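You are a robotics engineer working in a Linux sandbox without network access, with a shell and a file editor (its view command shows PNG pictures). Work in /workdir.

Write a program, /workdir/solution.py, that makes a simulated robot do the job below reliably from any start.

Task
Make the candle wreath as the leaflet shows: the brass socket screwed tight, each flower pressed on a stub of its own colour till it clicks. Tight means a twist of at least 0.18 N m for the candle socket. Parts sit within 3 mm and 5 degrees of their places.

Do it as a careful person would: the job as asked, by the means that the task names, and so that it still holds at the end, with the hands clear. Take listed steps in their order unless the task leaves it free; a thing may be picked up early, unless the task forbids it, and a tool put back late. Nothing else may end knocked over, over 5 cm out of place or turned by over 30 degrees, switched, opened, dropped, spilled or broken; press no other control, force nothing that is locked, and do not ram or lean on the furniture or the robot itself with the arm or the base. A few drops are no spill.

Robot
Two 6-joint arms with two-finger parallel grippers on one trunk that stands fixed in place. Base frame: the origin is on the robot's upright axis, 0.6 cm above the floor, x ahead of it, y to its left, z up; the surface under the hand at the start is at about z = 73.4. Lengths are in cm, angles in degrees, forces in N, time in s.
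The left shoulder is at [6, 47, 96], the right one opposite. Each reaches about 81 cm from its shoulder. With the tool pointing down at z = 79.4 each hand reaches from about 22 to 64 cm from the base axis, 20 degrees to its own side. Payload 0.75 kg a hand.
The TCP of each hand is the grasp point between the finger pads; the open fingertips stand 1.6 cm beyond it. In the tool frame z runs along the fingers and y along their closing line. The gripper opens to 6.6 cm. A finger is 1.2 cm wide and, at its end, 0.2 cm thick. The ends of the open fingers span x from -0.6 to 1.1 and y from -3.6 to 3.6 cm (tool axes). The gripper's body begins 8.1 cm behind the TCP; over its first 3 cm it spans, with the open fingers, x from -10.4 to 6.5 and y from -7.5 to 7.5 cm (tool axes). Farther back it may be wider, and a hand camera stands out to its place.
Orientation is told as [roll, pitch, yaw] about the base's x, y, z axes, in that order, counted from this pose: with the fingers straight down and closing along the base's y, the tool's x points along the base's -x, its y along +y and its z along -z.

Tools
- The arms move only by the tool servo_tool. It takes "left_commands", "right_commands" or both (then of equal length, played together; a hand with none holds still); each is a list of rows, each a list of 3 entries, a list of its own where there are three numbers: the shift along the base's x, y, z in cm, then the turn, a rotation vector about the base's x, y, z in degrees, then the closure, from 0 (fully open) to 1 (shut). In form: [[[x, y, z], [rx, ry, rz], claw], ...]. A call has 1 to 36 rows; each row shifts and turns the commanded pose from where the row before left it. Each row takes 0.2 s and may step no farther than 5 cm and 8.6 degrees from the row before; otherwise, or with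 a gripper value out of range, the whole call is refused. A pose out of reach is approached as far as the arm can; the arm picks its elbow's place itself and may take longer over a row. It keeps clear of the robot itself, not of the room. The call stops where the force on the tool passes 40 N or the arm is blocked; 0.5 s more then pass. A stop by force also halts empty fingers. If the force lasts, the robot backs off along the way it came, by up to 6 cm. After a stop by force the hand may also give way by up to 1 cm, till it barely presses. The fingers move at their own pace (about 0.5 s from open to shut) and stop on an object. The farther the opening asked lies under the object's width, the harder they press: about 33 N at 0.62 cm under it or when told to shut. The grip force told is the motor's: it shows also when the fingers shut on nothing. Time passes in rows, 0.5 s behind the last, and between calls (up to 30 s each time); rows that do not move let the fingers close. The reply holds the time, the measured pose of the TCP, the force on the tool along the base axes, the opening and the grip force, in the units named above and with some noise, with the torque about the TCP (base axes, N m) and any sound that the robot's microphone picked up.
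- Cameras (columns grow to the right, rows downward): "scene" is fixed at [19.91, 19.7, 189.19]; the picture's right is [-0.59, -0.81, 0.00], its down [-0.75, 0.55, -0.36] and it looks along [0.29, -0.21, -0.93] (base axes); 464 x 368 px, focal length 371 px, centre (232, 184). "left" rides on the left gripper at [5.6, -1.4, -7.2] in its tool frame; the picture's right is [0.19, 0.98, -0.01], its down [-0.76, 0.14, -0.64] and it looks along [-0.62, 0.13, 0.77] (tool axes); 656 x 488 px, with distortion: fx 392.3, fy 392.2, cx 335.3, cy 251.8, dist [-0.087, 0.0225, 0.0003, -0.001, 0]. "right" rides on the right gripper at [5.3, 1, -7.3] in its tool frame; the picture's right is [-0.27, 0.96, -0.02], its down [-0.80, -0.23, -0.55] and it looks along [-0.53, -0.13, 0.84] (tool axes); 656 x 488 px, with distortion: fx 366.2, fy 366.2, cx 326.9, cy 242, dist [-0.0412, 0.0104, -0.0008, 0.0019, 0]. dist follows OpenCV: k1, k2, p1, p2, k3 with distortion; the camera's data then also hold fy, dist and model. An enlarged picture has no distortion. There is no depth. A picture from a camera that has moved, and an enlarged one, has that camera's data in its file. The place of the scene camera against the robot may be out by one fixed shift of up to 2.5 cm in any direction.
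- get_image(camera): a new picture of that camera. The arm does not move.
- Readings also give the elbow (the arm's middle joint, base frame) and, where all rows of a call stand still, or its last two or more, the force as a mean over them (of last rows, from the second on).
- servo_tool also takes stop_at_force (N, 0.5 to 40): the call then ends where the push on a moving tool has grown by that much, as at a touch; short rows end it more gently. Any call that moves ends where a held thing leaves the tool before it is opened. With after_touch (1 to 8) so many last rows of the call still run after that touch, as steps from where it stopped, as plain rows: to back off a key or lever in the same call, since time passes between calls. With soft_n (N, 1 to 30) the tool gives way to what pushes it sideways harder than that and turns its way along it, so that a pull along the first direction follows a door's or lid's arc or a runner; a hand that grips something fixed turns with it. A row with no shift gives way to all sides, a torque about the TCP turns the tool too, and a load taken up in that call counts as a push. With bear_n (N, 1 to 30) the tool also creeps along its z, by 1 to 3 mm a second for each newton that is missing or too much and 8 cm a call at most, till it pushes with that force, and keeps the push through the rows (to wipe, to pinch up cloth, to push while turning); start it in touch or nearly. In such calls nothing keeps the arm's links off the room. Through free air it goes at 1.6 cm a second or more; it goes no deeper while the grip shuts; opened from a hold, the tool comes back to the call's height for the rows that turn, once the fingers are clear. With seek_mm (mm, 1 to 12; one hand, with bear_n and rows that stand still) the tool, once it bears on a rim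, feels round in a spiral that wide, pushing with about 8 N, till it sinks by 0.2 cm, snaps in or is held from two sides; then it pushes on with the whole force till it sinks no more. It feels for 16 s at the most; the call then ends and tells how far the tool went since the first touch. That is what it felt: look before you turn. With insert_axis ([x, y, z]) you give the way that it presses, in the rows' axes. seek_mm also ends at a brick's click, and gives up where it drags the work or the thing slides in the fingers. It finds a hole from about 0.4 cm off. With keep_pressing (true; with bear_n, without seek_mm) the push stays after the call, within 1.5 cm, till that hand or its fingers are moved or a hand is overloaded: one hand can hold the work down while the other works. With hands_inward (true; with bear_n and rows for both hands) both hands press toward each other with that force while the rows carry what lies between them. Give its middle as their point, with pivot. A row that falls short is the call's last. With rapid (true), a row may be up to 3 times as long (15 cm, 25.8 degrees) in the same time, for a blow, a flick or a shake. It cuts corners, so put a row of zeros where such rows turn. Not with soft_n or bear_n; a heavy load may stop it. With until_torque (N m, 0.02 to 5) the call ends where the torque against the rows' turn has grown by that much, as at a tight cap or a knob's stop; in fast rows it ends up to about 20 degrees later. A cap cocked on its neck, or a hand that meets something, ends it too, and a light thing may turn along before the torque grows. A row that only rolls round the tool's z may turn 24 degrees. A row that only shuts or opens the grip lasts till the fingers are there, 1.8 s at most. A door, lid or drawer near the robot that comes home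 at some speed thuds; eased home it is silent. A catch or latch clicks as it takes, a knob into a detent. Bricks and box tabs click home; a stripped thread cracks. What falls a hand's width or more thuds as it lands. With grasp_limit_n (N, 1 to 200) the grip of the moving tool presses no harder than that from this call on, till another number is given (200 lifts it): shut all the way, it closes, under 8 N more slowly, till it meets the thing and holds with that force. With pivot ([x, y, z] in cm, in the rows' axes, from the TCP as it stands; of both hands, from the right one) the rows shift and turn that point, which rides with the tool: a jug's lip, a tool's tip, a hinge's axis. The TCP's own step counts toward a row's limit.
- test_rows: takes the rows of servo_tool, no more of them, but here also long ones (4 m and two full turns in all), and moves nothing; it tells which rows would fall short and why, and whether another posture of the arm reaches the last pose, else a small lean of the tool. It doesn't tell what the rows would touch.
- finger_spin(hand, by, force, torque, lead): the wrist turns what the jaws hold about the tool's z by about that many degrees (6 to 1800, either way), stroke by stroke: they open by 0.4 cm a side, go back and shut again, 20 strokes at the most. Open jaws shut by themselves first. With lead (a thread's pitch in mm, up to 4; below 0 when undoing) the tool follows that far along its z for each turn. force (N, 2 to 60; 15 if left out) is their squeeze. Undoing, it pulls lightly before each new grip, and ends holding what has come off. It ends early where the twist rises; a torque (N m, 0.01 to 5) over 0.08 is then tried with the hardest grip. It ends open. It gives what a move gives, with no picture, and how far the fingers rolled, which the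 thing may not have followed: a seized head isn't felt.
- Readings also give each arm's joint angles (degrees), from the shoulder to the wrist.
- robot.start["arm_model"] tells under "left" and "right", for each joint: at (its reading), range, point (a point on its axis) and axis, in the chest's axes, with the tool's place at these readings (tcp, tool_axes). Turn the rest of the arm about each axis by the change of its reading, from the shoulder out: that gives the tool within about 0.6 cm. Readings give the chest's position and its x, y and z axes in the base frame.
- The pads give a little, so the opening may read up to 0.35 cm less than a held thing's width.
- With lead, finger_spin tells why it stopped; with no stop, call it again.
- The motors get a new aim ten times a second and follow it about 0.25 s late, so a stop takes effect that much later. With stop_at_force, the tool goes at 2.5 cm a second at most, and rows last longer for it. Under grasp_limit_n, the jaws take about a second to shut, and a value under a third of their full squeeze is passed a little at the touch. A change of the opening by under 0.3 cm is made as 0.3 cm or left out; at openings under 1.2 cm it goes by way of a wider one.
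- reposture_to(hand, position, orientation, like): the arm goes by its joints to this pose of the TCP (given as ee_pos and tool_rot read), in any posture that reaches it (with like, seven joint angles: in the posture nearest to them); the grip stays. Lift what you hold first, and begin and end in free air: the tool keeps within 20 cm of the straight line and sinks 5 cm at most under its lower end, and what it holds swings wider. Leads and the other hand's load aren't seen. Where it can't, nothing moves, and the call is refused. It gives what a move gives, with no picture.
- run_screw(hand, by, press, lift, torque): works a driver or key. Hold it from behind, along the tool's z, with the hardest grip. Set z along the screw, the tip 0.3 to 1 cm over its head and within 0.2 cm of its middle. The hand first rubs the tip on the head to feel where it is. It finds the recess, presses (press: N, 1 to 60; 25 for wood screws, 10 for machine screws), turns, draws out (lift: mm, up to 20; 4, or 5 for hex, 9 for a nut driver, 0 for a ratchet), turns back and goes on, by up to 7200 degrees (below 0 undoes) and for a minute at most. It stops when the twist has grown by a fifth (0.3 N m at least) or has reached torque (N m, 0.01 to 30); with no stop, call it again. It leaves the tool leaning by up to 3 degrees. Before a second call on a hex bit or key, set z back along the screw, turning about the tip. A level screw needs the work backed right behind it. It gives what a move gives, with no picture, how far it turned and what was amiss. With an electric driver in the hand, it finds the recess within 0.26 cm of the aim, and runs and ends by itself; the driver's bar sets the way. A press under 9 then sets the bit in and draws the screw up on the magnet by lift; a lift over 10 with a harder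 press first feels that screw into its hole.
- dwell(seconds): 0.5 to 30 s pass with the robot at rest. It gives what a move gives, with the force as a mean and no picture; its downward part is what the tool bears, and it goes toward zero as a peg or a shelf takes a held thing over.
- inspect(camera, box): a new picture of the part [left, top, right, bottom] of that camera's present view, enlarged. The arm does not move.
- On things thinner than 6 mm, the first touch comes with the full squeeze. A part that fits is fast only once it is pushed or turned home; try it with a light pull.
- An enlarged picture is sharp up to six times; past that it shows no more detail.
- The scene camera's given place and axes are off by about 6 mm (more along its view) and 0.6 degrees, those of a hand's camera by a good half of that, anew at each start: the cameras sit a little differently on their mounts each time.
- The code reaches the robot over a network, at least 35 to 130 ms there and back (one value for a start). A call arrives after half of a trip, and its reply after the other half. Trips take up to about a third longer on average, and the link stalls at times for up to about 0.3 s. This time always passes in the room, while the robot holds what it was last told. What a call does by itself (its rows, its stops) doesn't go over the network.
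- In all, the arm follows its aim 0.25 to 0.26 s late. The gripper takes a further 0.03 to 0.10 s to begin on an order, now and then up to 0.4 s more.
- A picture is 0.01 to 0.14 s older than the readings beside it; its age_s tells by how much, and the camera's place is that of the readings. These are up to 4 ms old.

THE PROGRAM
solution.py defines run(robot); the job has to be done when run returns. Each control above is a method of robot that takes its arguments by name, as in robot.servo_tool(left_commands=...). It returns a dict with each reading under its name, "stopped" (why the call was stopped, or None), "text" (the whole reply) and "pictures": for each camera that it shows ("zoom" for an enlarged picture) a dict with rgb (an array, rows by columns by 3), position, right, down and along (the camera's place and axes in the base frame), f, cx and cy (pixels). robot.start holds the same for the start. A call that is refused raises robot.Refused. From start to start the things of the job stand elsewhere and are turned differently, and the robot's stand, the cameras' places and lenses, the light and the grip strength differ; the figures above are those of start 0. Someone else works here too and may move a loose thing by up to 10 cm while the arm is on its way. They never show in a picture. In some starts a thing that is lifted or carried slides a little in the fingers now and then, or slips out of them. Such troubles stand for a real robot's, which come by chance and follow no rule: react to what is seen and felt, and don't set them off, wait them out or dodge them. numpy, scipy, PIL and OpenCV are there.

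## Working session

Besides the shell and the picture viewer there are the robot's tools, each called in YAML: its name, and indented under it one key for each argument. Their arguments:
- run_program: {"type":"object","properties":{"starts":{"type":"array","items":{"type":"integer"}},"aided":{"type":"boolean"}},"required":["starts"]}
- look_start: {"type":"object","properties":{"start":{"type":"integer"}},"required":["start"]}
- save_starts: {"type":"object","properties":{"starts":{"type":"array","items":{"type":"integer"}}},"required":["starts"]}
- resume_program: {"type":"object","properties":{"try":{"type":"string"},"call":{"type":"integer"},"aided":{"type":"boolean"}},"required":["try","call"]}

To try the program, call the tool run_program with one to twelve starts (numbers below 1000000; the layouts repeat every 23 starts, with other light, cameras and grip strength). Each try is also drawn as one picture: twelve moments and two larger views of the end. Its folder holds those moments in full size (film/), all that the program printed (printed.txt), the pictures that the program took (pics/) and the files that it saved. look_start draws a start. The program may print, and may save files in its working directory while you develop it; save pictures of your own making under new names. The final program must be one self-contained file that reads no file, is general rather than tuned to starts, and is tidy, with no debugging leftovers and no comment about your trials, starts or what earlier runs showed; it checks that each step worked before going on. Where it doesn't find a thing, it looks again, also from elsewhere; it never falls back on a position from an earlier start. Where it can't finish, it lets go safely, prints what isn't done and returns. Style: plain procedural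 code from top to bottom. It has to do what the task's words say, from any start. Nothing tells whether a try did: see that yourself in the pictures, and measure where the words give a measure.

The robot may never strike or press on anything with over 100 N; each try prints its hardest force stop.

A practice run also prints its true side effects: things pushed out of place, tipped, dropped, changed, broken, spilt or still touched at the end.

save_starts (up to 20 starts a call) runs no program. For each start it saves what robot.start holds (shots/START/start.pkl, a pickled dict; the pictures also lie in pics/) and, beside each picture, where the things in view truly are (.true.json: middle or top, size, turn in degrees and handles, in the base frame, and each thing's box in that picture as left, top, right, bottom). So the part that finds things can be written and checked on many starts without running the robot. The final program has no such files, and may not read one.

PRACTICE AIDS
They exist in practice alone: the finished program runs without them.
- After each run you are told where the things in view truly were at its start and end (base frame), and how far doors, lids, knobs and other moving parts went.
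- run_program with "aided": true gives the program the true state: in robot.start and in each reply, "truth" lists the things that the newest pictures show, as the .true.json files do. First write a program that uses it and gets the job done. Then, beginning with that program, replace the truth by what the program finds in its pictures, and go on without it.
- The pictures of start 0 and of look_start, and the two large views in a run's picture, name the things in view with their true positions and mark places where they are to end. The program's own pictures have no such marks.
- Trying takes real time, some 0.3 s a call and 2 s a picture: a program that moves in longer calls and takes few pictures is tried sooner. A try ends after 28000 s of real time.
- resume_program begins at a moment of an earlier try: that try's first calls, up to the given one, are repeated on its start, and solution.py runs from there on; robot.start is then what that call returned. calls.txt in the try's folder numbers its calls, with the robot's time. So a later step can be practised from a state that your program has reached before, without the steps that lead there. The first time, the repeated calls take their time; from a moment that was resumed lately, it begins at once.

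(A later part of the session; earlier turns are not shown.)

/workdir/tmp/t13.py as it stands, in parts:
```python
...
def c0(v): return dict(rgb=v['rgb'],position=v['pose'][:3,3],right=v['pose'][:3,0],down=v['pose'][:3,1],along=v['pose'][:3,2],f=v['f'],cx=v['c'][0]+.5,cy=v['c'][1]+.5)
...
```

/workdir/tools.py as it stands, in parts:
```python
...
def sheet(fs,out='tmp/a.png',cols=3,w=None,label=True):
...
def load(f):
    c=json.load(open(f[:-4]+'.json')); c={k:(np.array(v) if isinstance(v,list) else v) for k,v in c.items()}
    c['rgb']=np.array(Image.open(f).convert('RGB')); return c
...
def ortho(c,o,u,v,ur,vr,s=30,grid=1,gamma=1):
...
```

```bash
cd /workdir && cat src/30_vision.py src/40_arms.py
```

```text
# ---------------------------------------------------------------- fitting solids to pictures
# A view holds a picture ("rgb"), its camera's pose and pinhole ("f", "c") and the triangles of
# whatever is known to stand in the way ("screens").


def as_view(picture):
    pose = shift(picture["position"])
    axes = np.array([picture["right"], picture["down"], picture["along"]], float).T
    pose[:3, :3] = Rotation.from_matrix(axes).as_matrix()
    return {"rgb": np.asarray(picture["rgb"], np.uint8), "pose": pose, "f": float(picture["f"]),
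            "c": np.array([picture["cx"], picture["cy"]], float) - 0.5, "screens": np.zeros((0, 3, 3))}


def project(view, points):
    local = (np.asarray(points, float) - view["pose"][:3, 3]) @ view["pose"][:3, :3]
    return view["f"] * local[..., :2] / np.maximum(local[..., 2:], 1e-3) + view["c"]


def on_level(view, pixels, height):
    """Where the rays through these pixels meet a level plane."""
    flat = (np.asarray(pixels, float) - view["c"]) / view["f"]
    rays = np.concatenate([flat, np.ones_like(flat[..., :1])], axis=-1) @ view["pose"][:3, :3].T
    eye = place(view["pose"])
    return eye + rays * (height - eye[2]) / np.minimum(rays[..., 2:], -1e-3)


def in_picture(view, pixels, border=2):
    rows, columns = view["rgb"].shape[:2]
    return np.all((pixels >= border) & (pixels <= [columns - 1 - border, rows - 1 - border]), axis=-1)


def sample(image, pixels):
    pixels = np.asarray(pixels, np.float32)
    grid = pixels.reshape(len(pixels), -1, 2)
    return cv2.remap(image, grid, None, cv2.INTER_LINEAR).reshape(pixels.shape[:-1] + image.shape[2:])


def hidden(eye, points, faces, slack=0.12):
    """Which points lie behind any of the triangles."""
    if not len(faces) or not len(points):
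        return np.zeros(len(points), bool)
    rays = points - eye
    rays = rays * (1 - slack / length(rays))[:, None]
    corners = faces - eye
    middle = corners.mean(1)
    radius = length(corners - middle[:, None]).max(1)
    axis = unit(unit(rays).mean(0))
    cone = np.arccos(np.clip((unit(rays) @ axis).min(), -1, 1))
    spread = np.where(radius < length(middle), np.arcsin(np.minimum(radius / length(middle), 1)), np.pi)
    a, b, c = corners[np.arccos(np.clip(unit(middle) @ axis, -1, 1)) < cone + spread].transpose(1, 0, 2)
    volume = (np.cross(a, b) * c).sum(1)
    volume = np.where(np.abs(volume) < 1e-9, 1e-9, volume)[:, None]
    rays = rays.astype(np.float32)
    u, v, w = (rays @ (np.cross(p, q) / volume).T.astype(np.float32) for p, q in ((b, c), (c, a), (a, b)))
    return ((u > 0) & (v > 0) & (w > 0) & (u + v + w > 1)).any(1)


def outline(solid, pose, view):
    """The visible edge points of a solid, with their normals in the picture and their lengths."""
    eye = moved(inverse(pose), place(view["pose"]))
    look = unit(eye - solid["edge"])
    one, two = (look * solid["one"]).sum(1), (look * solid["two"]).sum(1)
    i = np.flatnonzero((one * two < 0) | (solid["sharp"] & (one > 0.08) & (two > 0.08)))
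    i = i[in_picture(view, project(view, moved(pose, solid["edge"][i])))]
    i = i[~hidden(eye, solid["edge"][i] + 0.02 * unit(solid["one"][i] + solid["two"][i]), solid["faces"])]
    i = i[~hidden(place(view["pose"]), moved(pose, solid["edge"][i]), view["screens"])]
    points = moved(pose, solid["edge"][i])
    run = project(view, points + 0.01 * solid["span"][i] @ pose[:3, :3].T) - project(view, points)
    weight = length(np.cross(solid["span"][i], look[i])) * np.where(one[i] * two[i] < 0, 1.0, 0.6)
    return points, unit(run[:, ::-1] * [1, -1]), np.minimum(weight, 0.3)


def close_up(view, points, margin, detail):
    """The part of a view around these points, at no more than detail pixels a cm, with its edge maps."""
    per_cm = view["f"] / length(points.mean(0) - place(view["pose"]))
    pixels = project(view, points)
    size = np.array(view["rgb"].shape[1::-1])
    low = np.clip(pixels.min(0) - margin * per_cm - 6, 0, size - 16).astype(int)
    high = np.clip(pixels.max(0) + margin * per_cm + 6, low + 16, size).astype(int)
    rgb = view["rgb"][low[1]:high[1], low[0]:high[0]]
    factor = min(1.0, max(detail / per_cm, 8 / (high - low).min()))
    if factor < 1:
        rgb = cv2.resize(rgb, None, fx=factor, fy=factor, interpolation=cv2.INTER_AREA)
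    lab = cv2.cvtColor(rgb.astype(np.float32) / 255, cv2.COLOR_RGB2Lab) * np.float32([0.7, 1, 1])
    lab = cv2.GaussianBlur(lab, (0, 0), 0.7)
    gx, gy = cv2.Scharr(lab, cv2.CV_32F, 1, 0) / 32, cv2.Scharr(lab, cv2.CV_32F, 0, 1) / 32
    xx, yy, xy = (gx * gx).sum(2), (gy * gy).sum(2), (gx * gy).sum(2)
    edges = np.dstack([xx - yy, 2 * xy])
    faint = np.float32(np.clip(8 * np.percentile(xx + yy, 30), 0.3, 1.5))
    return dict(view, rgb=rgb, f=view["f"] * factor, c=(view["c"] - low + 0.5) * factor - 0.5,
                per_cm=per_cm * factor, edges=edges, ways=edges / (xx + yy + faint)[..., None])


def edge_response(field, pixels, normals):
    """How much of an edge with these normals the field has at these pixels (points by trials)."""
    value = sample(field, pixels)
    nx, ny = normals[:, :1], normals[:, 1:]
    return value[..., 0] * (nx * nx - ny * ny) + value[..., 1] * 2 * nx * ny


def sweep(view, solid, pose, shifts):
    """How well a solid's outline lies on the picture's edges, for each of these shifts."""
    points, normals, weight = outline(solid, pose, view)
    if len(points) < 5:
        return np.zeros(len(shifts))
    return weight @ edge_response(view["ways"], project(view, points[:, None] + shifts), normals) / weight.sum()


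def edges_near(view, pixels, normals, reach):
    """The offsets along the normals at which the picture has edges, and how clear these are."""
    steps = np.arange(-np.ceil(reach) - 1, np.ceil(reach) + 1.1, 0.5)
    across = pixels[:, None] + steps[None, :, None] * normals[:, None]
    height = ndimage.gaussian_filter1d(np.sqrt(np.maximum(edge_response(view["edges"], across, normals), 0)), 1.0)
    left, mid, right = height[:, :-2], height[:, 1:-1], height[:, 2:]
    clear = np.maximum(edge_response(view["ways"], across[:, 1:-1], normals), 0) ** 2 * ((mid > left) & (mid >= right))
    clear *= np.minimum(1, 2.5 * mid / (ndimage.maximum_filter1d(mid, 15) + 1e-6)) ** 2
    offsets = steps[1:-1] + np.clip(0.25 * (right - left) / np.maximum(2 * mid - left - right, 1e-6), -0.25, 0.25)
    top = np.argsort(-clear, axis=1)[:, :5]
    return np.take_along_axis(offsets, top, 1), np.take_along_axis(clear, top, 1)


def fit(solid, pose, views, spread, frame=None, reach=0.4, detail=45, expected=None):
    """Refine a solid's pose on the edges of the views.

    spread tells how far it may lie from the expected pose: three shifts and three turns in the axes of
    frame and, if given, a change of size. reach is how far the outline may be off at first.
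    Returns the pose, the share of the outline found in each view and the covariance in frame's axes.
    """
    spread = np.maximum(np.r_[spread, 0.0][:7], 1e-6)
    frame = shift(place(pose)) if frame is None else frame
    back = inverse(frame)
    state = np.zeros(7) if expected is None else np.r_[untwist(back @ pose @ inverse(expected) @ frame), 0]
    corners = solid["skin"][::max(1, len(solid["skin"]) // 200)]
    shares, stiffness = np.zeros(len(views)), np.diag(spread ** -2.0)
    while True:
        last = reach * detail <= 3.01
        terms = []
        for k, whole in enumerate(views):
            view = close_up(whole, moved(pose, corners), 2 * reach + 0.4, min(detail, max(14, 7 / reach)))
            points, normals, weight = outline(solid, pose, view)
            if len(points) < 5:
                continue
            pixels = project(view, points)
            width = max(reach * view["per_cm"], 2.5)
            local = moved(back, points)
            nudged = [moved(twist(step), local) for step in np.eye(6) * 1e-3] + [local * 1.001]
            slope = np.array([((project(view, moved(frame, p)) - pixels) * normals).sum(1) * 1e3 for p in nudged]).T
            terms.append((k, slope, *edges_near(view, pixels, normals, 1.5 * width), weight, width))
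        change = np.zeros(7)
        for blur in np.geomspace(0.7, 0.3, 8):
            stiffness, pull = np.diag(spread ** -2.0), -state / spread ** 2
            for k, slope, offsets, clear, weight, width in terms:
                miss = (offsets - (slope @ change)[:, None]) / width
                match = clear * np.exp(-0.5 * (miss / blur) ** 2)
                match *= (weight / (match.sum(1) + 0.15) / (blur * width) ** 2 * 3)[:, None]
                stiffness = stiffness + slope.T @ (slope * match.sum(1)[:, None])
                pull = pull + slope.T @ (match * offsets).sum(1)
                shares[k] = weight @ (np.sqrt(clear) * np.exp(-2 * miss ** 2)).max(1) / weight.sum()
            change = np.linalg.solve(stiffness, pull)
        state += change
        pose = frame @ twist(change) @ np.diag([1 + change[6]] * 3 + [1]) @ back @ pose
        if last:
            return pose, shares, np.linalg.inv(stiffness)[:6, :6]
        reach = max(reach / 2, 3 / detail)


# ---------------------------------------------------------------- the arms
# Joint angles run from the waist to the wrist. "q" are the true ones; the motors read q - zero.

SIDES = {"left": -1, "right": 1}
SHOULDERS = {"left": shift([6, 47, 96]), "right": shift([6, -47, 96])}
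UPPER_ARM, FOREARM, HAND_LENGTH = np.array([6.0, 0.0, 30.0]), 30.0, 19.98
FINGERS_DOWN = np.diag([-1.0, 1, -1, 1])
JOINTS_LOW, JOINTS_HIGH = np.array([-120, -50, 24, -140, 16, -165]), np.array([120, 68.5, 150, 140, 120, 165])
SAG, DEAD_BAND = np.array([0, 1.1, 0.45, 0, 0.1, 0]), np.array([0.14, 0.8, 0.2, 0.1, 0.03, 0.05])
OPENING, FINGERTIP = 6.6, np.array([0.33, 0.0, 1.47])
FINGER_SECTIONS = [(-8.1, -2.4, 2.4, 0.6, 2.9), (-5.0, -2.9, 2.5, 0.55, 2.9), (-3.0, -1.76, 1.71, 0.43, 2.12),
                   (1.47, -0.17, 0.83, 0.0, 0.15)]
FINGER_RINGS = np.array([np.c_[rectangle(*section[1:]), [section[0]] * 4] for section in FINGER_SECTIONS])
FINGERS = {side: [hull(rings.reshape(-1, 3) * [1, side, 1]) for rings in (FINGER_RINGS[:3], FINGER_RINGS[2:])]
           for side in (-1, 1)}
LINK_HULLS = [[hull(block(-3, 9, -5.5, 5.5, 0, 33))],
              [hull(block(-3, 3, -5.5, 5.5, -3, 9)), hull(block(-2.8, 2.8, -3.8, 3.8, 9, 33))],
              [hull(block(-2.5, 2.5, -7.8, 7.8, -11.5, -7.8)), hull(block(-3.6, 3.6, -4.5, 4.5, -23, -10.4)),
               hull(block(-10.8, -3, -2.6, 2.6, -15, -9.3))]]
CAMERA_HULL = hull(block(-1.3, 1.3, -1.3, 1.3, -2.4, -0.05))


def links(q):
    """The poses of upper arm, forearm and tool against the shoulder."""
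    upper = turn(Z * q[0]) @ turn(Y * q[1])
    fore = upper @ shift(UPPER_ARM) @ turn(Y * q[2]) @ turn(Z * q[3])
    return upper, fore, fore @ shift(Z * FOREARM) @ turn(Y * q[4]) @ turn(Z * q[5]) @ shift(Z * HAND_LENGTH)


def joints_for(tools):
    """The joint angles for tool poses given against the shoulder; too far a pose gets a straight arm."""
    x, y, z = np.moveaxis(tools[..., :3, 3] - HAND_LENGTH * tools[..., :3, 2], -1, 0)
    far, upper, crank = np.sqrt(x * x + y * y + z * z), length(UPPER_ARM), np.arctan2(UPPER_ARM[0], UPPER_ARM[2])
    waist = np.arctan2(y, x)
    shoulder = np.arccos(z / far) - np.arccos(np.clip((far ** 2 + upper ** 2 - FOREARM ** 2) / (2 * far * upper), -1, 1))
    elbow = np.arccos(np.clip((far ** 2 - upper ** 2 - FOREARM ** 2) / (2 * upper * FOREARM), -1, 1))
    slope = shoulder + elbow
    along = np.stack([np.cos(waist) * np.sin(slope), np.sin(waist) * np.sin(slope), np.cos(slope)], axis=-1)
    across = np.stack([-np.sin(waist), np.cos(waist), 0 * waist], axis=-1)
    m = np.stack([np.cross(across, along), across, along], axis=-2) @ tools[..., :3, :3]
    wrist = [np.arctan2(m[..., 1, 2], m[..., 0, 2]), np.arccos(np.clip(m[..., 2, 2], -1, 1)),
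             np.arctan2(m[..., 2, 1], -m[..., 2, 0])]
    return np.degrees(np.stack([waist, shoulder - crank, elbow + crank] + wrist, axis=-1))


def tool_at(arm, q):
    return arm["mount"] @ links(q)[2]


def reach(arm, tools):
    return joints_for(inverse(arm["mount"]) @ tools)


def in_range(q):
    return np.all((q >= JOINTS_LOW) & (q <= JOINTS_HIGH), axis=-1)


def parked(arm):
    return np.array([85.0 * SIDES[arm["hand"]], -25, 115, 0, 90, 0])


def other(job, arm):
    return next(each for each in job["arms"] if each is not arm)


def fingertips(width):
    """The ends of the fingers as a solid in the tool frame."""
    rings = np.r_[FINGER_RINGS[2:], [np.tile(FINGER_RINGS[-1].mean(0), (4, 1))]] + Y * width / 2
    return joined([loft((rings * [1, side, 1])[:, ::side], "other", 0.1) for side in (-1, 1)])


def arm_hulls(arm, q, width):
    """The convex pieces of an arm, each with its pose; the fingers come first."""
    frames = [arm["mount"] @ frame for frame in links(q)]
    fingers = [(piece, frames[2] @ shift(Y * side * width / 2)) for side in (-1, 1) for piece in FINGERS[side]]
    body = [(piece, frame) for pieces, frame in zip(LINK_HULLS, frames) for piece in pieces]
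    return fingers + body + [(CAMERA_HULL, frames[2] @ arm["eye"])]


def new_arm(robot, hand):
    model = robot.start["arm_model"][hand]
    tool = shift(robot.start[hand + "_ee_pos"])
    tool[:3, :3] = Rotation.from_matrix(np.transpose(model["tool_axes"])).as_matrix()
    lens = as_view(robot.start["pictures"][hand])
    eye = inverse(tool) @ lens["pose"]
    return {"hand": hand, "mount": SHOULDERS[hand], "zero": np.zeros(6), "lens": lens, "eye": eye, "told_eye": eye,
            "aim": joints_for(inverse(SHOULDERS[hand]) @ tool) - SAG, "lead": -SAG, "way": np.zeros(6),
            "claw": 0.0, "load": None, "grip": None}


def take_readings(job, reply):
    job["reply"] = reply
    for arm in job["arms"]:
        hand = arm["hand"]
        tool = shift(reply[hand + "_ee_pos"])
        tool[:3, :3] = Rotation.from_euler("xyz", reply[hand + "_tool_rot"], degrees=True).as_matrix()
        arm["read"] = joints_for(inverse(SHOULDERS[hand]) @ tool @ FINGERS_DOWN)
        arm["q"] = arm["read"] + arm["zero"]
        arm["tool"] = tool_at(arm, arm["q"])
        arm["width"] = reply[hand + "_gripper_width"]
        arm["force"] = np.array(reply.get(hand + "_mean force", reply[hand + "_contact_force"]))
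        if arm["load"]:
            arm["load"]["pose"] = arm["tool"] @ arm["grip"]


def rows_between(arm, start, end, pace):
    """Rows that take the aim along a straight line in joint space, by up to pace degrees each."""
    count = int(np.abs(end - start).max() / pace) + 1
    while True:
        tools = [links(q)[2] for q in np.linspace(start, end, count + 1)]
        steps = [(place(b) - place(a), turn_vector(b @ inverse(a))) for a, b in zip(tools, tools[1:])]
        if all(length(step) < 4.9 and length(spin) < 8.5 for step, spin in steps):
            return [[step.tolist(), spin.tolist(), arm["claw"]] for step, spin in steps]
        count += 1


def steer(job, arm, aims, pace, rest=0, **options):
    """Send the motors through these aims. Tells whether the whole way was played."""
    rows = []
    for aim in aims:
        aim = np.minimum(np.maximum(aim, JOINTS_LOW - 6), JOINTS_HIGH + [6, 1.3, 6, 6, 5, 6])
        rows += rows_between(arm, arm["aim"], aim, pace)
        arm["aim"] = aim
    rows += [[[0, 0, 0], [0, 0, 0], arm["claw"]]] * rest
    for first in range(0, len(rows), 36):
        reply = job["robot"].servo_tool(**{arm["hand"] + "_commands": rows[first:first + 36]}, **options)
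        take_readings(job, reply)
        if reply["stopped"] or "out of reach" in reply["text"]:
            arm["aim"], arm["lead"] = arm["read"], -SAG
            return False
    return True


def glide(job, arm, path, pace=7.0, rest=0, learn=0.6):
    """Move through true joint angles. The aim leads by sag and friction; in free air that lead is learnt."""
    aims, last = [], arm["q"]
    for q in path:
        way = np.where(np.abs(q - last) > 0.06, np.sign(q - last), arm["way"])
        if way[1] != arm["way"][1]:
            aims.append(last - arm["zero"] + arm["lead"] + way * DEAD_BAND)
        aims.append(q - arm["zero"] + arm["lead"] + way * DEAD_BAND)
        arm["way"], last = way, q
    done = steer(job, arm, aims, pace, rest)
    if done:
        arm["lead"] = arm["lead"] + learn * np.clip(last - arm["q"], -1.5, 1.5)
    return done


def set_jaws(arm, width):
    """The jaws go to this width with the next move."""
    arm["claw"] = float(np.clip(1 - width / OPENING, 0, 1))
```

```bash
cd /workdir && cat src/45_room.py src/50_calibration.py
```

```text
# ---------------------------------------------------------------- keeping clear and looking


class Trouble(Exception):
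    """A step that did not work."""


def ground(job, points):
    """The height of the table, the board or the base under each point."""
    size = job["size"]
    on_board = np.all(np.abs(moved(inverse(job["board"]["pose"]), points)[..., :2]) < BOARD_HALF * size, axis=-1)
    on_base = length((points - place(job["base"]["pose"]))[..., :2]) < BASE_RADIUS * size
    return job["board"]["pose"][2, 3] + size * np.where(on_base, BASE_THICKNESS, (on_board - 1.0) * BOARD_THICKNESS)


def obstacles(job, arm, spare=()):
    """Points on everything that this arm has to keep clear of."""
    things = [thing for thing in job["things"] if not any(thing is each for each in (*spare, arm["load"]))]
    clouds = [moved(thing["pose"], thing["solid"]["skin"]) for thing in things] + [job["clutter"]]
    mate = other(job, arm)
    for piece, pose in arm_hulls(mate, mate["q"], mate["width"]):
        a, b = piece["faces"].reshape(-1, 3), np.roll(piece["faces"], 1, axis=1).reshape(-1, 3)
        clouds.append(moved(pose, np.linspace(a, b, 6).reshape(-1, 3)))
    return cKDTree(np.concatenate(clouds))


def gap(job, hulls, tree):
    """The least distance of convex pieces from the obstacles and the ground, up to 3 cm."""
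    least = 3.0
    for piece, pose in hulls:
        corners = moved(pose, piece["corners"])
        middle = corners.mean(0)
        near = tree.data[tree.query_ball_point(middle, length(corners - middle).max() + least)]
        if len(near):
            planes = piece["planes"] @ inverse(pose)
            least = min(least, (near @ planes[:, :3].T + planes[:, 3]).max(1).min())
        if corners[:, 2].min() < job["base"]["pose"][2, 3] + least:
            least = min(least, (corners[:, 2] - ground(job, corners)).min())
    return least


def clearance(job, arm, q, tree):
    hulls = arm_hulls(arm, q, max(arm["width"], OPENING * (1 - arm["claw"])))
    if arm["load"]:
        hulls.append((arm["load"]["hull"], tool_at(arm, q) @ arm["grip"]))
    return gap(job, hulls, tree)


def route(job, arm, goal):
    """A free way to the goal: straight in joint space, or with the arm raised in between."""
    tree = obstacles(job, arm)
    start = arm["q"]
    first, last = clearance(job, arm, start, tree), clearance(job, arm, goal, tree)
    for rise in (0, 4, 8, 14, 22, 34, 50):
        for fold in (0, 0.6):
            lift = np.array([0, -rise, fold * rise, 0, 0, 0])
            path = [start, start + lift, goal + lift, goal] if rise else [start, goal]
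            steps = np.concatenate([np.linspace(a, b, int(np.abs((b - a) * [1, 1, 0.8, 0.4, 0.4, 0.2]).max() / 1.5) + 2)
                                    for a, b in zip(path, path[1:])])
            if all(clearance(job, arm, q, tree) >= min(2.0, first - 0.3 + 0.2 * k, last - 0.5 + 0.2 * (len(steps) - k))
                   for k, q in enumerate(steps)):
                return path[1:]
    raise Trouble("no free way for the %s arm" % arm["hand"])


def travel(job, arm, goal):
    for _ in range(3):
        if glide(job, arm, route(job, arm, goal), 5.0 if arm["load"] else 7.0, rest=2, learn=0.3):
            return
    raise Trouble("the %s arm is held up" % arm["hand"])


def camera_view(job, arm):
    """What a hand's camera (or, with no arm, the scene camera) would see, without a new picture."""
    return dict(arm["lens"], pose=arm["tool"] @ arm["eye"]) if arm else job["scene"]


def picture(job, arm, box):
    taken = job["robot"].inspect(camera=arm["hand"] if arm else "scene", box=[int(edge) for edge in box])
    hulls = [each for limb in job["arms"] for each in arm_hulls(limb, limb["q"], limb["width"])[:4 if limb is arm else None]]
    screens = np.concatenate([moved(pose, piece["faces"]) for piece, pose in hulls])
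    return dict(as_view(taken["pictures"]["zoom"]), pose=camera_view(job, arm)["pose"], screens=screens)


def look(job, arm, middle=None, radius=0.0):
    """An undistorted picture, enlarged to a ball if one is given."""
    lens = camera_view(job, arm)
    size = np.array(lens["rgb"].shape[1::-1])
    if middle is None:
        return picture(job, arm, [0, 0, *size])
    half = size / 2 * np.clip(2.2 * lens["f"] * radius / length(middle - place(lens["pose"])) / size[1], 1 / 6, 1)
    centre = np.clip(project(lens, middle), half, size - half)
    return picture(job, arm, [*(centre - half), *(centre + half)])


def viewpoints(arm, target, distances):
    """Postures in which the hand's camera sees the target past the fingertips, and the ways it then looks."""
    ray = unit(FINGERTIP + X * 1.6 - place(arm["eye"]))
    level = turn_onto(ray, -Z)
    turns = np.array([turn(Z * bearing) @ turn(-Y * slant) @ turn(Z * roll) @ level for slant in range(10, 80, 10)
                      for bearing in range(0, 360, 15) for roll in range(0, 360, 30)])
    tools = np.concatenate([shift(target) @ turns @ shift(-place(arm["eye"]) - ray * far) for far in distances])
    q = reach(arm, tools)
    good = in_range(q) & (q[:, 2] > 32) & (q[:, 4] > 22) & (np.abs(q[:, 3]) < 100) & (np.abs(q[:, 5]) < 140)
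    return q[good], tools[good, :3, :3] @ ray


def scene_mosaic(job, zoom=4):
    """One enlarged picture of the whole work area."""
    lens = job["scene"]
    size = np.array(lens["rgb"].shape[1::-1])
    pixels = project(lens, grid(np.arange(*AREA_X), np.arange(*AREA_Y)) + Z * job["base"]["pose"][2, 3])
    rgb = np.zeros((size[1] * zoom, size[0] * zoom, 3), np.uint8)
    whole = dict(lens, rgb=rgb, f=lens["f"] * zoom, c=(lens["c"] + 0.5) * zoom - 0.5)
    for tile in np.unique(pixels[in_picture(lens, pixels)] * zoom // size, axis=0):
        part = picture(job, None, [*(tile * size / zoom), *((tile + 1) * size / zoom)])
        factor = whole["f"] / part["f"]
        onto = np.c_[np.eye(2) * factor, whole["c"] - factor * part["c"]]
        (left, top), (right, bottom) = (tile * size).astype(int), ((tile + 1) * size).astype(int)
        spread = cv2.warpAffine(part["rgb"], onto, rgb.shape[1::-1], borderMode=cv2.BORDER_REPLICATE)
        rgb[top:bottom, left:right] = spread[top:bottom, left:right]
        whole["screens"] = part["screens"]
    return whole


# ---------------------------------------------------------------- finding the base and calibrating on it

AREA_X, AREA_Y, ROUGH_HEIGHT = (20, 90), (-68, 68), 76.3
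ZERO_SPREAD, EYE_SPREAD, MOUNT_SPREAD = [1, 0.5, 0.5, 3, 1.5, 2], [0.4] * 3 + [0.6] * 3, [0.3] * 3 + [0.3] * 3


def find_base(view):
    """The base's pose and size in a scene picture, taking it to be at about the usual height."""
    middle = np.array([np.mean(AREA_X), 0, ROUGH_HEIGHT])
    shifts = grid(np.arange(-22, 22, 0.4), np.arange(-32, 32, 0.4))
    coarse = close_up(view, middle + shifts, BASE_RADIUS, 2.5)
    sizes = np.arange(0.84, 1.12, 0.02)
    scores = np.array([sweep(coarse, scaled(base_disc(), size), shift(middle), shifts) for size in sizes])
    i, j = np.unravel_index(scores.argmax(), scores.shape)
    pose = fit(scaled(base_disc(), sizes[i]), shift(middle + shifts[j]), [view], [1, 1, 0, 0, 0, 0, 0.03], reach=0.8)[0]
    size = sizes[i] * length(pose[:3, 0])
    solid = scaled(base_solid(), size)
    near = close_up(view, moved(pose, solid["skin"]), 1, 5)
    yaw = max(range(0, 45, 2), key=lambda yaw: sweep(near, solid, standing(place(pose), yaw), patch(0.2, 0.2)).max())
    fits = [fit(solid, standing(place(pose), yaw + step), [view], [1, 1, 0, 0, 0, 3]) for step in range(0, 360, 45)]
    pose, shares, _ = max(fits, key=lambda found: found[1][0])
    if shares[0] < 0.5:
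        raise Trouble("the base is not in sight")
    return pose, size


def sighting(arm, view, solid, pose, spread, reach):
    """A solid's pose against a hand's camera, with the weights of its six figures."""
    frame = shift(place(pose) - place(view["pose"])) @ view["pose"]
    for each in (reach, reach / 2):
        pose, shares, doubt = fit(solid, pose, [view], spread, frame, each)
    weights = np.linalg.cholesky(np.linalg.inv(doubt + np.diag([0.015] * 3 + [0.04] * 3) ** 2)).T
    return {"arm": arm, "read": arm["read"], "seen": inverse(view["pose"]) @ pose, "weights": weights, "share": shares[0]}


def sight_base(job, arm, view):
    base, eye = job["base"], place(view["pose"])
    coarse = close_up(view, moved(base["pose"], base["solid"]["skin"]), 7, 4)
    shifts = patch(6, 0.25) @ view["pose"][:3, :3].T
    way = place(base["pose"]) - eye
    rolled = [turn(unit(way) * roll, eye) @ base["pose"] for roll in (-5, -2.5, 0, 2.5, 5)]
    scores = np.array([sweep(coarse, base["solid"], pose, shifts) for pose in rolled])
    i, j = np.unravel_index(scores.argmax(), scores.shape)
    pose = turn_onto(way, way + shifts[j], eye) @ rolled[i]
    return dict(sighting(arm, view, base["solid"], pose, [2, 2, 2, 4, 4, 4], 1.2), size=job["size"])


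def adjust(job, sightings):
    """Find the joints' zeros, the seats of arms and cameras and the base's pose and size from sightings."""
    spread = np.r_[3, 3, 3, 5, 0.05, (ZERO_SPREAD + EYE_SPREAD + MOUNT_SPREAD) * 2]
    first_pose, first_size = job["base"]["pose"], job["size"]

    def misses(state):
        values = state * spread
        job["base"]["pose"], job["size"] = first_pose @ standing(values[:3], values[3]), first_size + values[4]
        for arm, (zero, eye, mount) in zip(job["arms"], values[5:].reshape(2, 3, 6)):
            arm.update(zero=zero, eye=arm["told_eye"] @ twist(eye), mount=SHOULDERS[arm["hand"]] @ twist(mount))
        rows = [state]
        for each in sightings:
            arm, target = each["arm"], np.eye(4)
            if "size" in each:
                target = inverse(tool_at(arm, each["read"] + arm["zero"])) @ job["base"]["pose"]
            due = inverse(arm["eye"]) @ target
            off = place(due) - place(each["seen"]) * job["size"] / each.get("size", job["size"])
            rows.append(each["weights"] @ np.r_[off, turn_vector(due @ inverse(each["seen"]))])
        return np.concatenate(rows)

    left = misses(least_squares(misses, np.zeros(len(spread)), loss="soft_l1", f_scale=3, x_scale="jac").x)
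    job["base"]["solid"] = scaled(base_solid(), job["size"])
    return np.median(np.abs(left[len(spread):]))


def calibrate(job):
    """Each hand looks at its own fingers and, from widely differing postures, at the base."""
    sightings = []
    for arm in job["arms"]:
        postures = viewpoints(arm, place(job["base"]["pose"]), (24, 33, 42))[0]
        tree = obstacles(job, arm)
        chosen = []
        apart = length(postures - np.median(postures, axis=0))
        while len(chosen) < 9 and apart.max() > 0:
            q = postures[apart.argmax()]
            free = clearance(job, arm, q, tree) >= 3 and tool_at(arm, q)[2, 3] > ROUGH_HEIGHT + 14
            chosen += [q] * int(free)
            apart = np.minimum(apart, length((postures - q) * [3, 2, 2, 1, 1, 0.7]) * (1 if free else 1e6))
        while chosen:
            q = chosen.pop(np.argmin([np.abs(q - arm["q"]).max() for q in chosen]))
            set_jaws(arm, OPENING - 2.4 * (len(chosen) % 3 == 1))
            travel(job, arm, q)
            view = look(job, arm)
            sightings.append(sight_base(job, arm, view))
            bare = dict(view, screens=view["screens"][:0])
            sightings.append(sighting(arm, bare, fingertips(arm["width"]), arm["tool"], [0.5] * 3 + [1] * 3, 1.0))
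        travel(job, arm, parked(arm))
    sightings = [each for each in sightings if each["share"] > 0.55]
    if sum("size" in each for each in sightings) < 12 or adjust(job, sightings) > 2:
        raise Trouble("the cameras could not be calibrated on the base")
    take_readings(job, job["reply"])


def new_thing(kind, solid, pose):
    return {"kind": kind, "solid": solid, "pose": pose, "hull": hull(outermost(solid["faces"].reshape(-1, 3)))}


def lay_out_board(job, pose):
    job["board"].update(new_thing("board", scaled(board_fittings(), job["size"]), pose))
    job["leaflet"].update(new_thing("leaflet", leaflet_solid(), pose))


def begin(robot):
    """Fold the arms away, find the base and bring both arms and all cameras into one frame."""
    job = {"robot": robot, "arms": [new_arm(robot, hand) for hand in SIDES], "board": {}, "leaflet": {},
           "scene": as_view(robot.start["pictures"]["scene"]), "base": {"pose": shift(Z * ROUGH_HEIGHT)},
           "clutter": np.zeros((0, 3))}
    job["things"] = [job["base"], job["board"], job["leaflet"]]
    take_readings(job, robot.start)
    for arm in job["arms"]:
        glide(job, arm, [arm["q"] - [0, 10, 0, 0, 0, 0], parked(arm)], rest=2)
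    mosaic = scene_mosaic(job)
    pose, job["size"] = find_base(mosaic)
    job["base"].update(new_thing("base", scaled(base_solid(), job["size"]), pose))
    lay_out_board(job, pose @ shift(-Z * BASE_THICKNESS * job["size"]))
    job["clutter"] = grid(np.arange(*AREA_X), np.arange(*AREA_Y)) + Z * (ROUGH_HEIGHT + 11)
    calibrate(job)
    job["clutter"] = np.zeros((0, 3))
    down = shift(-Z * BASE_THICKNESS * job["size"])
    lay_out_board(job, job["base"]["pose"] @ down)
    whole = joined([job["base"]["solid"], posed(scaled(board_solid(), job["size"]), down)])
    seen = standing(on_level(mosaic, project(mosaic, place(pose)), job["base"]["pose"][2, 3]), heading(pose[:3, 0]))
    for reach in (1.0, 0.4):
        seen = fit(whole, seen, [mosaic], [2, 2, 2, 0.5, 0.5, 0.5], reach=reach, expected=job["base"]["pose"])[0]
    mosaic["pose"] = job["scene"]["pose"] = job["base"]["pose"] @ inverse(seen) @ mosaic["pose"]
    return job, mosaic
```

```bash
cd /workdir && cat tools.py build.py exp/e14.py tmp/t13.py tmp/t15.py; ls exp tmp runs
```

```text
import glob,sys,numpy as np
from PIL import Image,ImageDraw
def sheet(fs,out='tmp/a.png',cols=3,w=None,label=True):
    ims=[Image.open(f).convert('RGB') if isinstance(f,str) else Image.fromarray(f) for f in fs]
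    w=w or max(i.width for i in ims)
    ims=[i.resize((w,int(i.height*w/i.width)),Image.LANCZOS) if i.width!=w else i for i in ims]
    h=max(i.height for i in ims); cols=min(cols,len(ims))
    W=Image.new('RGB',(w*cols,h*((len(ims)+cols-1)//cols)))
    for k,i in enumerate(ims):
        if label: ImageDraw.Draw(i).text((2,2),fs[k].split('/')[-1] if isinstance(fs[k],str) else str(k),fill=(255,255,0))
        W.paste(i,(w*(k%cols),h*(k//cols)))
    W.save(out)
if __name__=='__main__':
    sheet(sys.argv[3:],cols=int(sys.argv[1]),w=int(sys.argv[2]))
import json,cv2
def load(f):
    c=json.load(open(f[:-4]+'.json')); c={k:(np.array(v) if isinstance(v,list) else v) for k,v in c.items()}
    c['rgb']=np.array(Image.open(f).convert('RGB')); return c
def proj0(c,P):
    P=np.asarray(P,float); d=P-c['position']; z=d@c['along']; x=d@c['right']/z; y=d@c['down']/z
    if 'dist' in c:
        k1,k2,p1,p2,k3=c['dist']; r=x*x+y*y; g=1+k1*r+k2*r*r+k3*r**3
        x,y=x*g+2*p1*x*y+p2*(r+2*x*x),y*g+p1*(r+2*y*y)+2*p2*x*y
    return np.stack([c['f']*x+c['cx'],c.get('fy',c['f'])*y+c['cy']],-1)
def ortho(c,o,u,v,ur,vr,s=30,grid=1,gamma=1):
    a=np.arange(ur[0],ur[1],1/s); b=np.arange(vr[0],vr[1],1/s)
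    P=np.array(o)+a[None,:,None]*np.array(u)+b[:,None,None]*np.array(v)
    m=(proj0(c,P)-.5).astype(np.float32); im=cv2.remap(c['rgb'],m[...,0],m[...,1],cv2.INTER_CUBIC)
    im=((im/255.)**gamma*255).astype(np.uint8)
    if grid:
        for i in np.arange(np.ceil(ur[0]),ur[1],grid):
            cv2.putText(im,'%g'%i,(int((i-ur[0])*s)-4,10),0,.35,(255,0,0))
            for j in np.arange(np.ceil(vr[0]),vr[1],grid): cv2.circle(im,(int(round((i-ur[0])*s)),int(round((j-vr[0])*s))),1,(255,0,0),-1)
        for j in np.arange(np.ceil(vr[0]),vr[1],grid): cv2.putText(im,'%g'%j,(0,int((j-vr[0])*s)+4),0,.35,(255,0,0))
    return im
def draw(L,view,items,margin=None,size=None,flip=False):
    """items: (solid,pose[,colour]); crop round them if margin"""
    v=view; im=v['rgb']; lo=np.zeros(2); k=1
    if margin is not None:
        P=np.concatenate([L.moved(i[1],i[0]['skin']) for i in items]); px=L.project(v,P); m=margin*v['f']/L.length(P.mean(0)-L.place(v['pose']))
        c=(px.min(0)+px.max(0))/2; r=(px.max(0)-px.min(0)).max()/2+m; r=min(r,600); lo=c-r; k=(size or 400)/(2*r)
        im=cv2.warpAffine(im,np.array([[k,0,-lo[0]*k],[0,k,-lo[1]*k]]),(size or 400,)*2,flags=cv2.INTER_CUBIC)
    im=im.copy()
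    for it in items:
        p,n,w=L.outline(it[0],it[1],v)
        for u in (L.project(v,p)-lo)*k: cv2.circle(im,(int(u[0]*16),int(u[1]*16)),14,it[2] if len(it)>2 else (0,255,255),-1,cv2.LINE_AA,4)
    return np.ascontiguousarray(im[::-1,::-1]) if flip else im
def outline_idx(L,solid,pose,view):
    eye = L.moved(L.inverse(pose), L.place(view["pose"]))
    look = L.unit(eye - solid["edge"])
    one, two = (look * solid["one"]).sum(1), (look * solid["two"]).sum(1)
    i = np.flatnonzero((one * two < 0) | (solid["sharp"] & (one > 0.08) & (two > 0.08)))
    i = i[L.in_picture(view, L.project(view, L.moved(pose, solid["edge"][i])))]
    i = i[~L.hidden(eye, solid["edge"][i] + 0.02 * L.unit(solid["one"][i] + solid["two"][i]), solid["faces"])]
    i = i[~L.hidden(L.place(view["pose"]), L.moved(pose, solid["edge"][i]), view["screens"])]
    return i
def shapefit(L,fn,G,free,obs,reach=.15,detail=60,its=3,prior=.3,spread=[2,2,2,5,5,5],quiet=False):
    """obs: list of [views, pose]; joint refinement of shape and poses"""
    G={k:v+(1e-3*np.sin(i*1.7+1) if k in free else 0) for i,(k,v) in enumerate(G.items())}; m=len(free)
    for it in range(its):
        S=fn(G); D=[]
        for k in free:
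            for e in (-1e-5,1e-5):
                S2=fn(dict(G,**{k:G[k]+e}))
                if len(S2['edge'])==len(S['edge']): break
            D.append((S2['edge']-S['edge'])/e)
        terms=[]
        for n,(views,pose) in enumerate(obs):
          for whole in views:
            v=L.close_up(whole,L.moved(pose,S['skin'][::5]),1,detail); i=outline_idx(L,S,pose,v); p,nr,w=L.outline(S,pose,v)
            if len(p)<5: continue
            px=L.project(v,p); fr=L.shift(L.place(pose)); loc=p-L.place(pose)
            sl=[((L.project(v,L.moved(pose,S['edge'][i]+1e-3*d[i]))-px)*nr).sum(1)*1e3 for d in D]+[((L.project(v,L.moved(fr@L.twist(s),loc))-px)*nr).sum(1)*1e3 for s in np.eye(6)*1e-3]
            wd=max(reach*v['per_cm'],2.5); terms.append((n,np.array(sl).T,*L.edges_near(v,px,nr,1.5*wd),w,wd))
        N=m+6*len(obs); ch=np.zeros(N); sp=np.r_[[prior]*m,np.tile(np.maximum(spread,1e-6),len(obs))]
        for blur in np.geomspace(.7,.3,6):
            H=np.diag(sp**-2.); b=np.zeros(N); sc=[]
            for n,sl,off,cl,w,wd in terms:
                ix=np.r_[:m,m+6*n:m+6*n+6]; miss=(off-(sl@ch[ix])[:,None])/wd; ma=cl*np.exp(-.5*(miss/blur)**2); ma*=(w/(ma.sum(1)+.15)/(blur*wd)**2*3)[:,None]
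                H[np.ix_(ix,ix)]+=sl.T@(sl*ma.sum(1)[:,None]); b[ix]+=sl.T@(ma*off).sum(1); sc.append(w@(np.sqrt(cl)*np.exp(-2*miss**2)).max(1)/w.sum())
            ch=np.linalg.solve(H,b)
        for j,k in enumerate(free): G[k]+=ch[j]
        for n,o in enumerate(obs):
            fr=L.shift(L.place(o[1])); o[1]=fr@L.twist(ch[m+6*n:m+6*n+6])@L.inverse(fr)@o[1]
        if not quiet: print('share %.3f'%np.mean(sc),' '.join('%s=%.3f'%(k,G[k]) for k in free))
    return G
def plot(series,w=600,h=300,title='',line=True):
    im=np.full((h,w,3),255,np.uint8); P=np.concatenate([np.c_[x,y] for x,y in series]); lo=P.min(0); hi=P.max(0)+1e-9
    for (x,y),c in zip(series,[(0,0,255),(255,0,0),(0,160,0),(200,120,0),(150,0,150),(0,150,150)]*3):
        p=((np.c_[x,y]-lo)/(hi-lo)*[w-20,-(h-30)]+[10,h-15]).astype(np.int32)
        if line: cv2.polylines(im,[p],False,c,1,cv2.LINE_AA)
        for u in p: cv2.circle(im,tuple(map(int,u)),2,c,-1)
    cv2.putText(im,'%s x %.2f..%.2f y %.2f..%.2f'%(title,lo[0],hi[0],lo[1],hi[1]),(5,12),0,.45,(0,0,0)); return im
import glob,sys
txt=''.join(open(f).read() for f in sorted(glob.glob('/workdir/src/*.py')))
open('/workdir/lib.py','w').write(txt)
if len(sys.argv)>1:
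    open('/workdir/solution.py','w').write(txt.rstrip('\n')+'\n'+''.join('\n\n'+open(f).read() for f in sys.argv[1:] if f!='final'))
def run(robot):
    import pickle,time
    np.set_printoptions(precision=3,suppress=True,linewidth=200)
    job,mosaic=begin(robot); print(untwist(job['base']['pose']),job['size'],job['reply']['t'])
    for a in job['arms']: print('   ',a['zero'],untwist(inverse(a['told_eye'])@a['eye']),untwist(inverse(SHOULDERS[a['hand']])@a['mount']),a['lead'])
    truth=robot.get_image(camera='scene')['truth']; truth=truth['things'] if isinstance(truth,dict) and 'things' in truth else truth
    print(str(truth)[:600])
    for t in truth:
        s=np.array(t['size'])/2; job['things'].append(new_thing(t['name'],prism(rectangle(-s[0],s[0],-s[1],s[1]),-s[2],s[2],'other'),standing(t['centre'],t['yaw'])))
    B=job['base']['pose']; todo=[]
    def far(p): return min(length((p-place(S))[:2]) for S in SHOULDERS.values())
    for name in sorted({t['name'] for t in truth}):
        t=min([t for t in truth if t['name']==name],key=lambda t:abs(far(np.array(t['centre']))-52)-t['tilt']); todo.append((name,np.array(t['centre']),max(t['size'])*.65+.5))
    if abs(B[1,3]+11.2)<.7: todo.append(('socket',moved(B,np.array([3.8,28.2,.4])*job['size']),3.2))
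    out=[]
    for arm in job['arms']:
        for name,c,rad in todo:
            if (c[1]>0)!=(arm['hand']=='left'): continue
            Q,W=viewpoints(arm,c,(rad*1.5+12,rad*1.5+17)); tree=obstacles(job,arm); ap=np.ones(len(Q))*3+W[:,2]*.1; ch=[]
            for _ in range(400):
                i=ap.argmax()
                if clearance(job,arm,Q[i],tree)>=2.2: ch.append(Q[i]); ap=np.minimum(ap,length(W-W[i]))
                ap[i]=0
                if len(ch)==7: break
            while ch:
                q=ch.pop(np.argmin([np.abs(q-arm['q']).max() for q in ch])); travel(job,arm,q); out.append((name,c,look(job,arm,c,rad)))
            print(name,arm['q']-q,arm['lead'])
        travel(job,arm,parked(arm))
    pickle.dump((dict(job,robot=None),mosaic,truth,out),open('close.pkl','wb'))
import sys; sys.path[:0]=['.']
from tools import *; import lib as L; from lib import *
import pickle,time
np.set_printoptions(precision=3,suppress=True,linewidth=200)
class Rb: pass
def views(s):
    job=pickle.load(open(f'tmp/job{s}.pkl','rb')); rb=job['robot']=Rb(); V=[]
    for l in pickle.load(open(f'runs/010_start{s}/log.pkl','rb')):
        if 'pic' not in l: continue
        take_readings(job,l['r']); arm=job['arms'][l['h']=='right']; rb.inspect=lambda **k:{'pictures':{'zoom':l['pic']}}
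        V.append(look(job,arm))
    return job,V
def c0(v): return dict(rgb=v['rgb'],position=v['pose'][:3,3],right=v['pose'][:3,0],down=v['pose'][:3,1],along=v['pose'][:3,2],f=v['f'],cx=v['c'][0]+.5,cy=v['c'][1]+.5)
if __name__=='__main__':
  ims=[]
  for s in (1,4):
    job,V=views(s); B=job['base']['pose']; k=job['size']
    m=as_view(pickle.load(open(f'runs/009_start{s}/mosaic.pkl','rb')))
    T=B
    for r in (2,1,.4): T,sh,_=fit(job['base']['solid'],T,[m],[2,2,2,.6,.6,.6],reach=r)
    m['pose']=B@inverse(T)@m['pose']; print(untwist(inverse(B)@T))
    ims.append(ortho(c0(m),place(B)-Z*k*1.59,-B[:3,1]*k,-B[:3,0]*k,(-48,48),(-20,18),19,2))
  sheet(ims,cols=1)
import sys; sys.path[:0]=['.','tmp']
from t13 import *
job,m,truth,out=pickle.load(open('runs/014_start4/close.pkl','rb')); k=job['size']; zb=job['board']['pose'][2,3]
def side(i,z,ur,vr,s,u=None):
    n,c,v=out[i]; c=np.r_[c[:2],z]; u=unit(np.cross(c-place(v['pose']),Z)) if u is None else u
    return ortho(c0(v),c,u*k,-Z*k,ur,vr,s,.5,.7)
def top(i,z,ur,vr,s,yaw=0):
    n,c,v=out[i]; c=np.r_[c[:2],z]; return ortho(c0(v),c,toward(yaw)*k,-toward(yaw+90)*k,ur,vr,s,.5 if s>60 else 1,.7)
zt=zb-1.04*k
sheet([side(52,zt,(-2.5,2.5),(-4,1),125),top(54,zt+2.7*k,(-2.5,2.5),(-2.5,2.5),125,63),side(17,zt,(-3.3,3.3),(-5.6,1),95,toward(-79+90)),side(22,zb,(-3,3),(-5,1),104),top(48,zb+2.1*k,(-7.5,7.5),(-7.5,7.5),42,-91),side(31,zt,(-4.5,4.5),(-8.5,.5),70)],cols=3,w=625)
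exp:
base0.py
base1.py
e11.py
e12.py
e13.py
e14.py

runs:
002_start1
004_start1
005_start1
006_start1
007_start1
008_start1
009_start0
009_start1
009_start10
009_start11
009_start2
009_start3
009_start4
009_start5
009_start6
009_start7
009_start8
009_start9
010_start1
010_start4
010_start8
011_start1
011_start24
012_start1
013_start1
014_start4
014_start6
014_start7

tmp:
a.png
b.png
job1.pkl
job4.pkl
job8.pkl
mounts.pkl
pnp.pkl
pnp2.pkl
scenes.png
t1.py
t10.py
t11.py
t12.py
t13.py
t14.py
t15.py
t2.py
t3.py
t4.py
t5.py
t6.py
t7.py
t8.py
t9.py
```

View /workdir/start0/pics/000_scene.png

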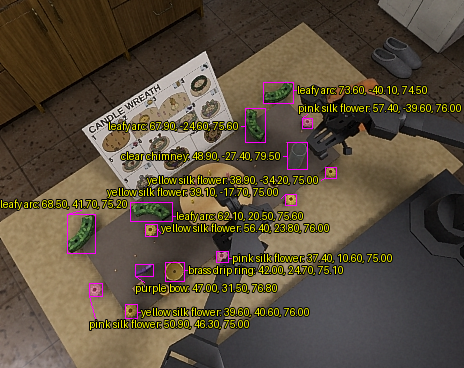

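```bash
cd /workdir && cat > tmp/t16.py <<'E'
import sys; sys.path[:0]=['.','tmp']
from t13 import *
job,m,truth,out=pickle.load(open('runs/014_start4/close.pkl','rb')); k=job['size']; zb=job['board']['pose'][2,3]
print(k,zb,[o[2]['rgb'].shape for o in out[:2]])
B=job['base']['pose']
sheet([ortho(c0(m),[55,0,zb],-Y,-X,(-62,62),(-30,30),13,0)],out='tmp/b.png')
sheet([out[i][2]['rgb'] for i in (0,3,8,10,14,17,22,24,29,31,36,38,43,45,48,52)],cols=4,w=420)
E
python3 tmp/t16.py
```

```text
0.9446306034333688 75.82733419327877 [(489, 656, 3), (489, 656, 3)]
```

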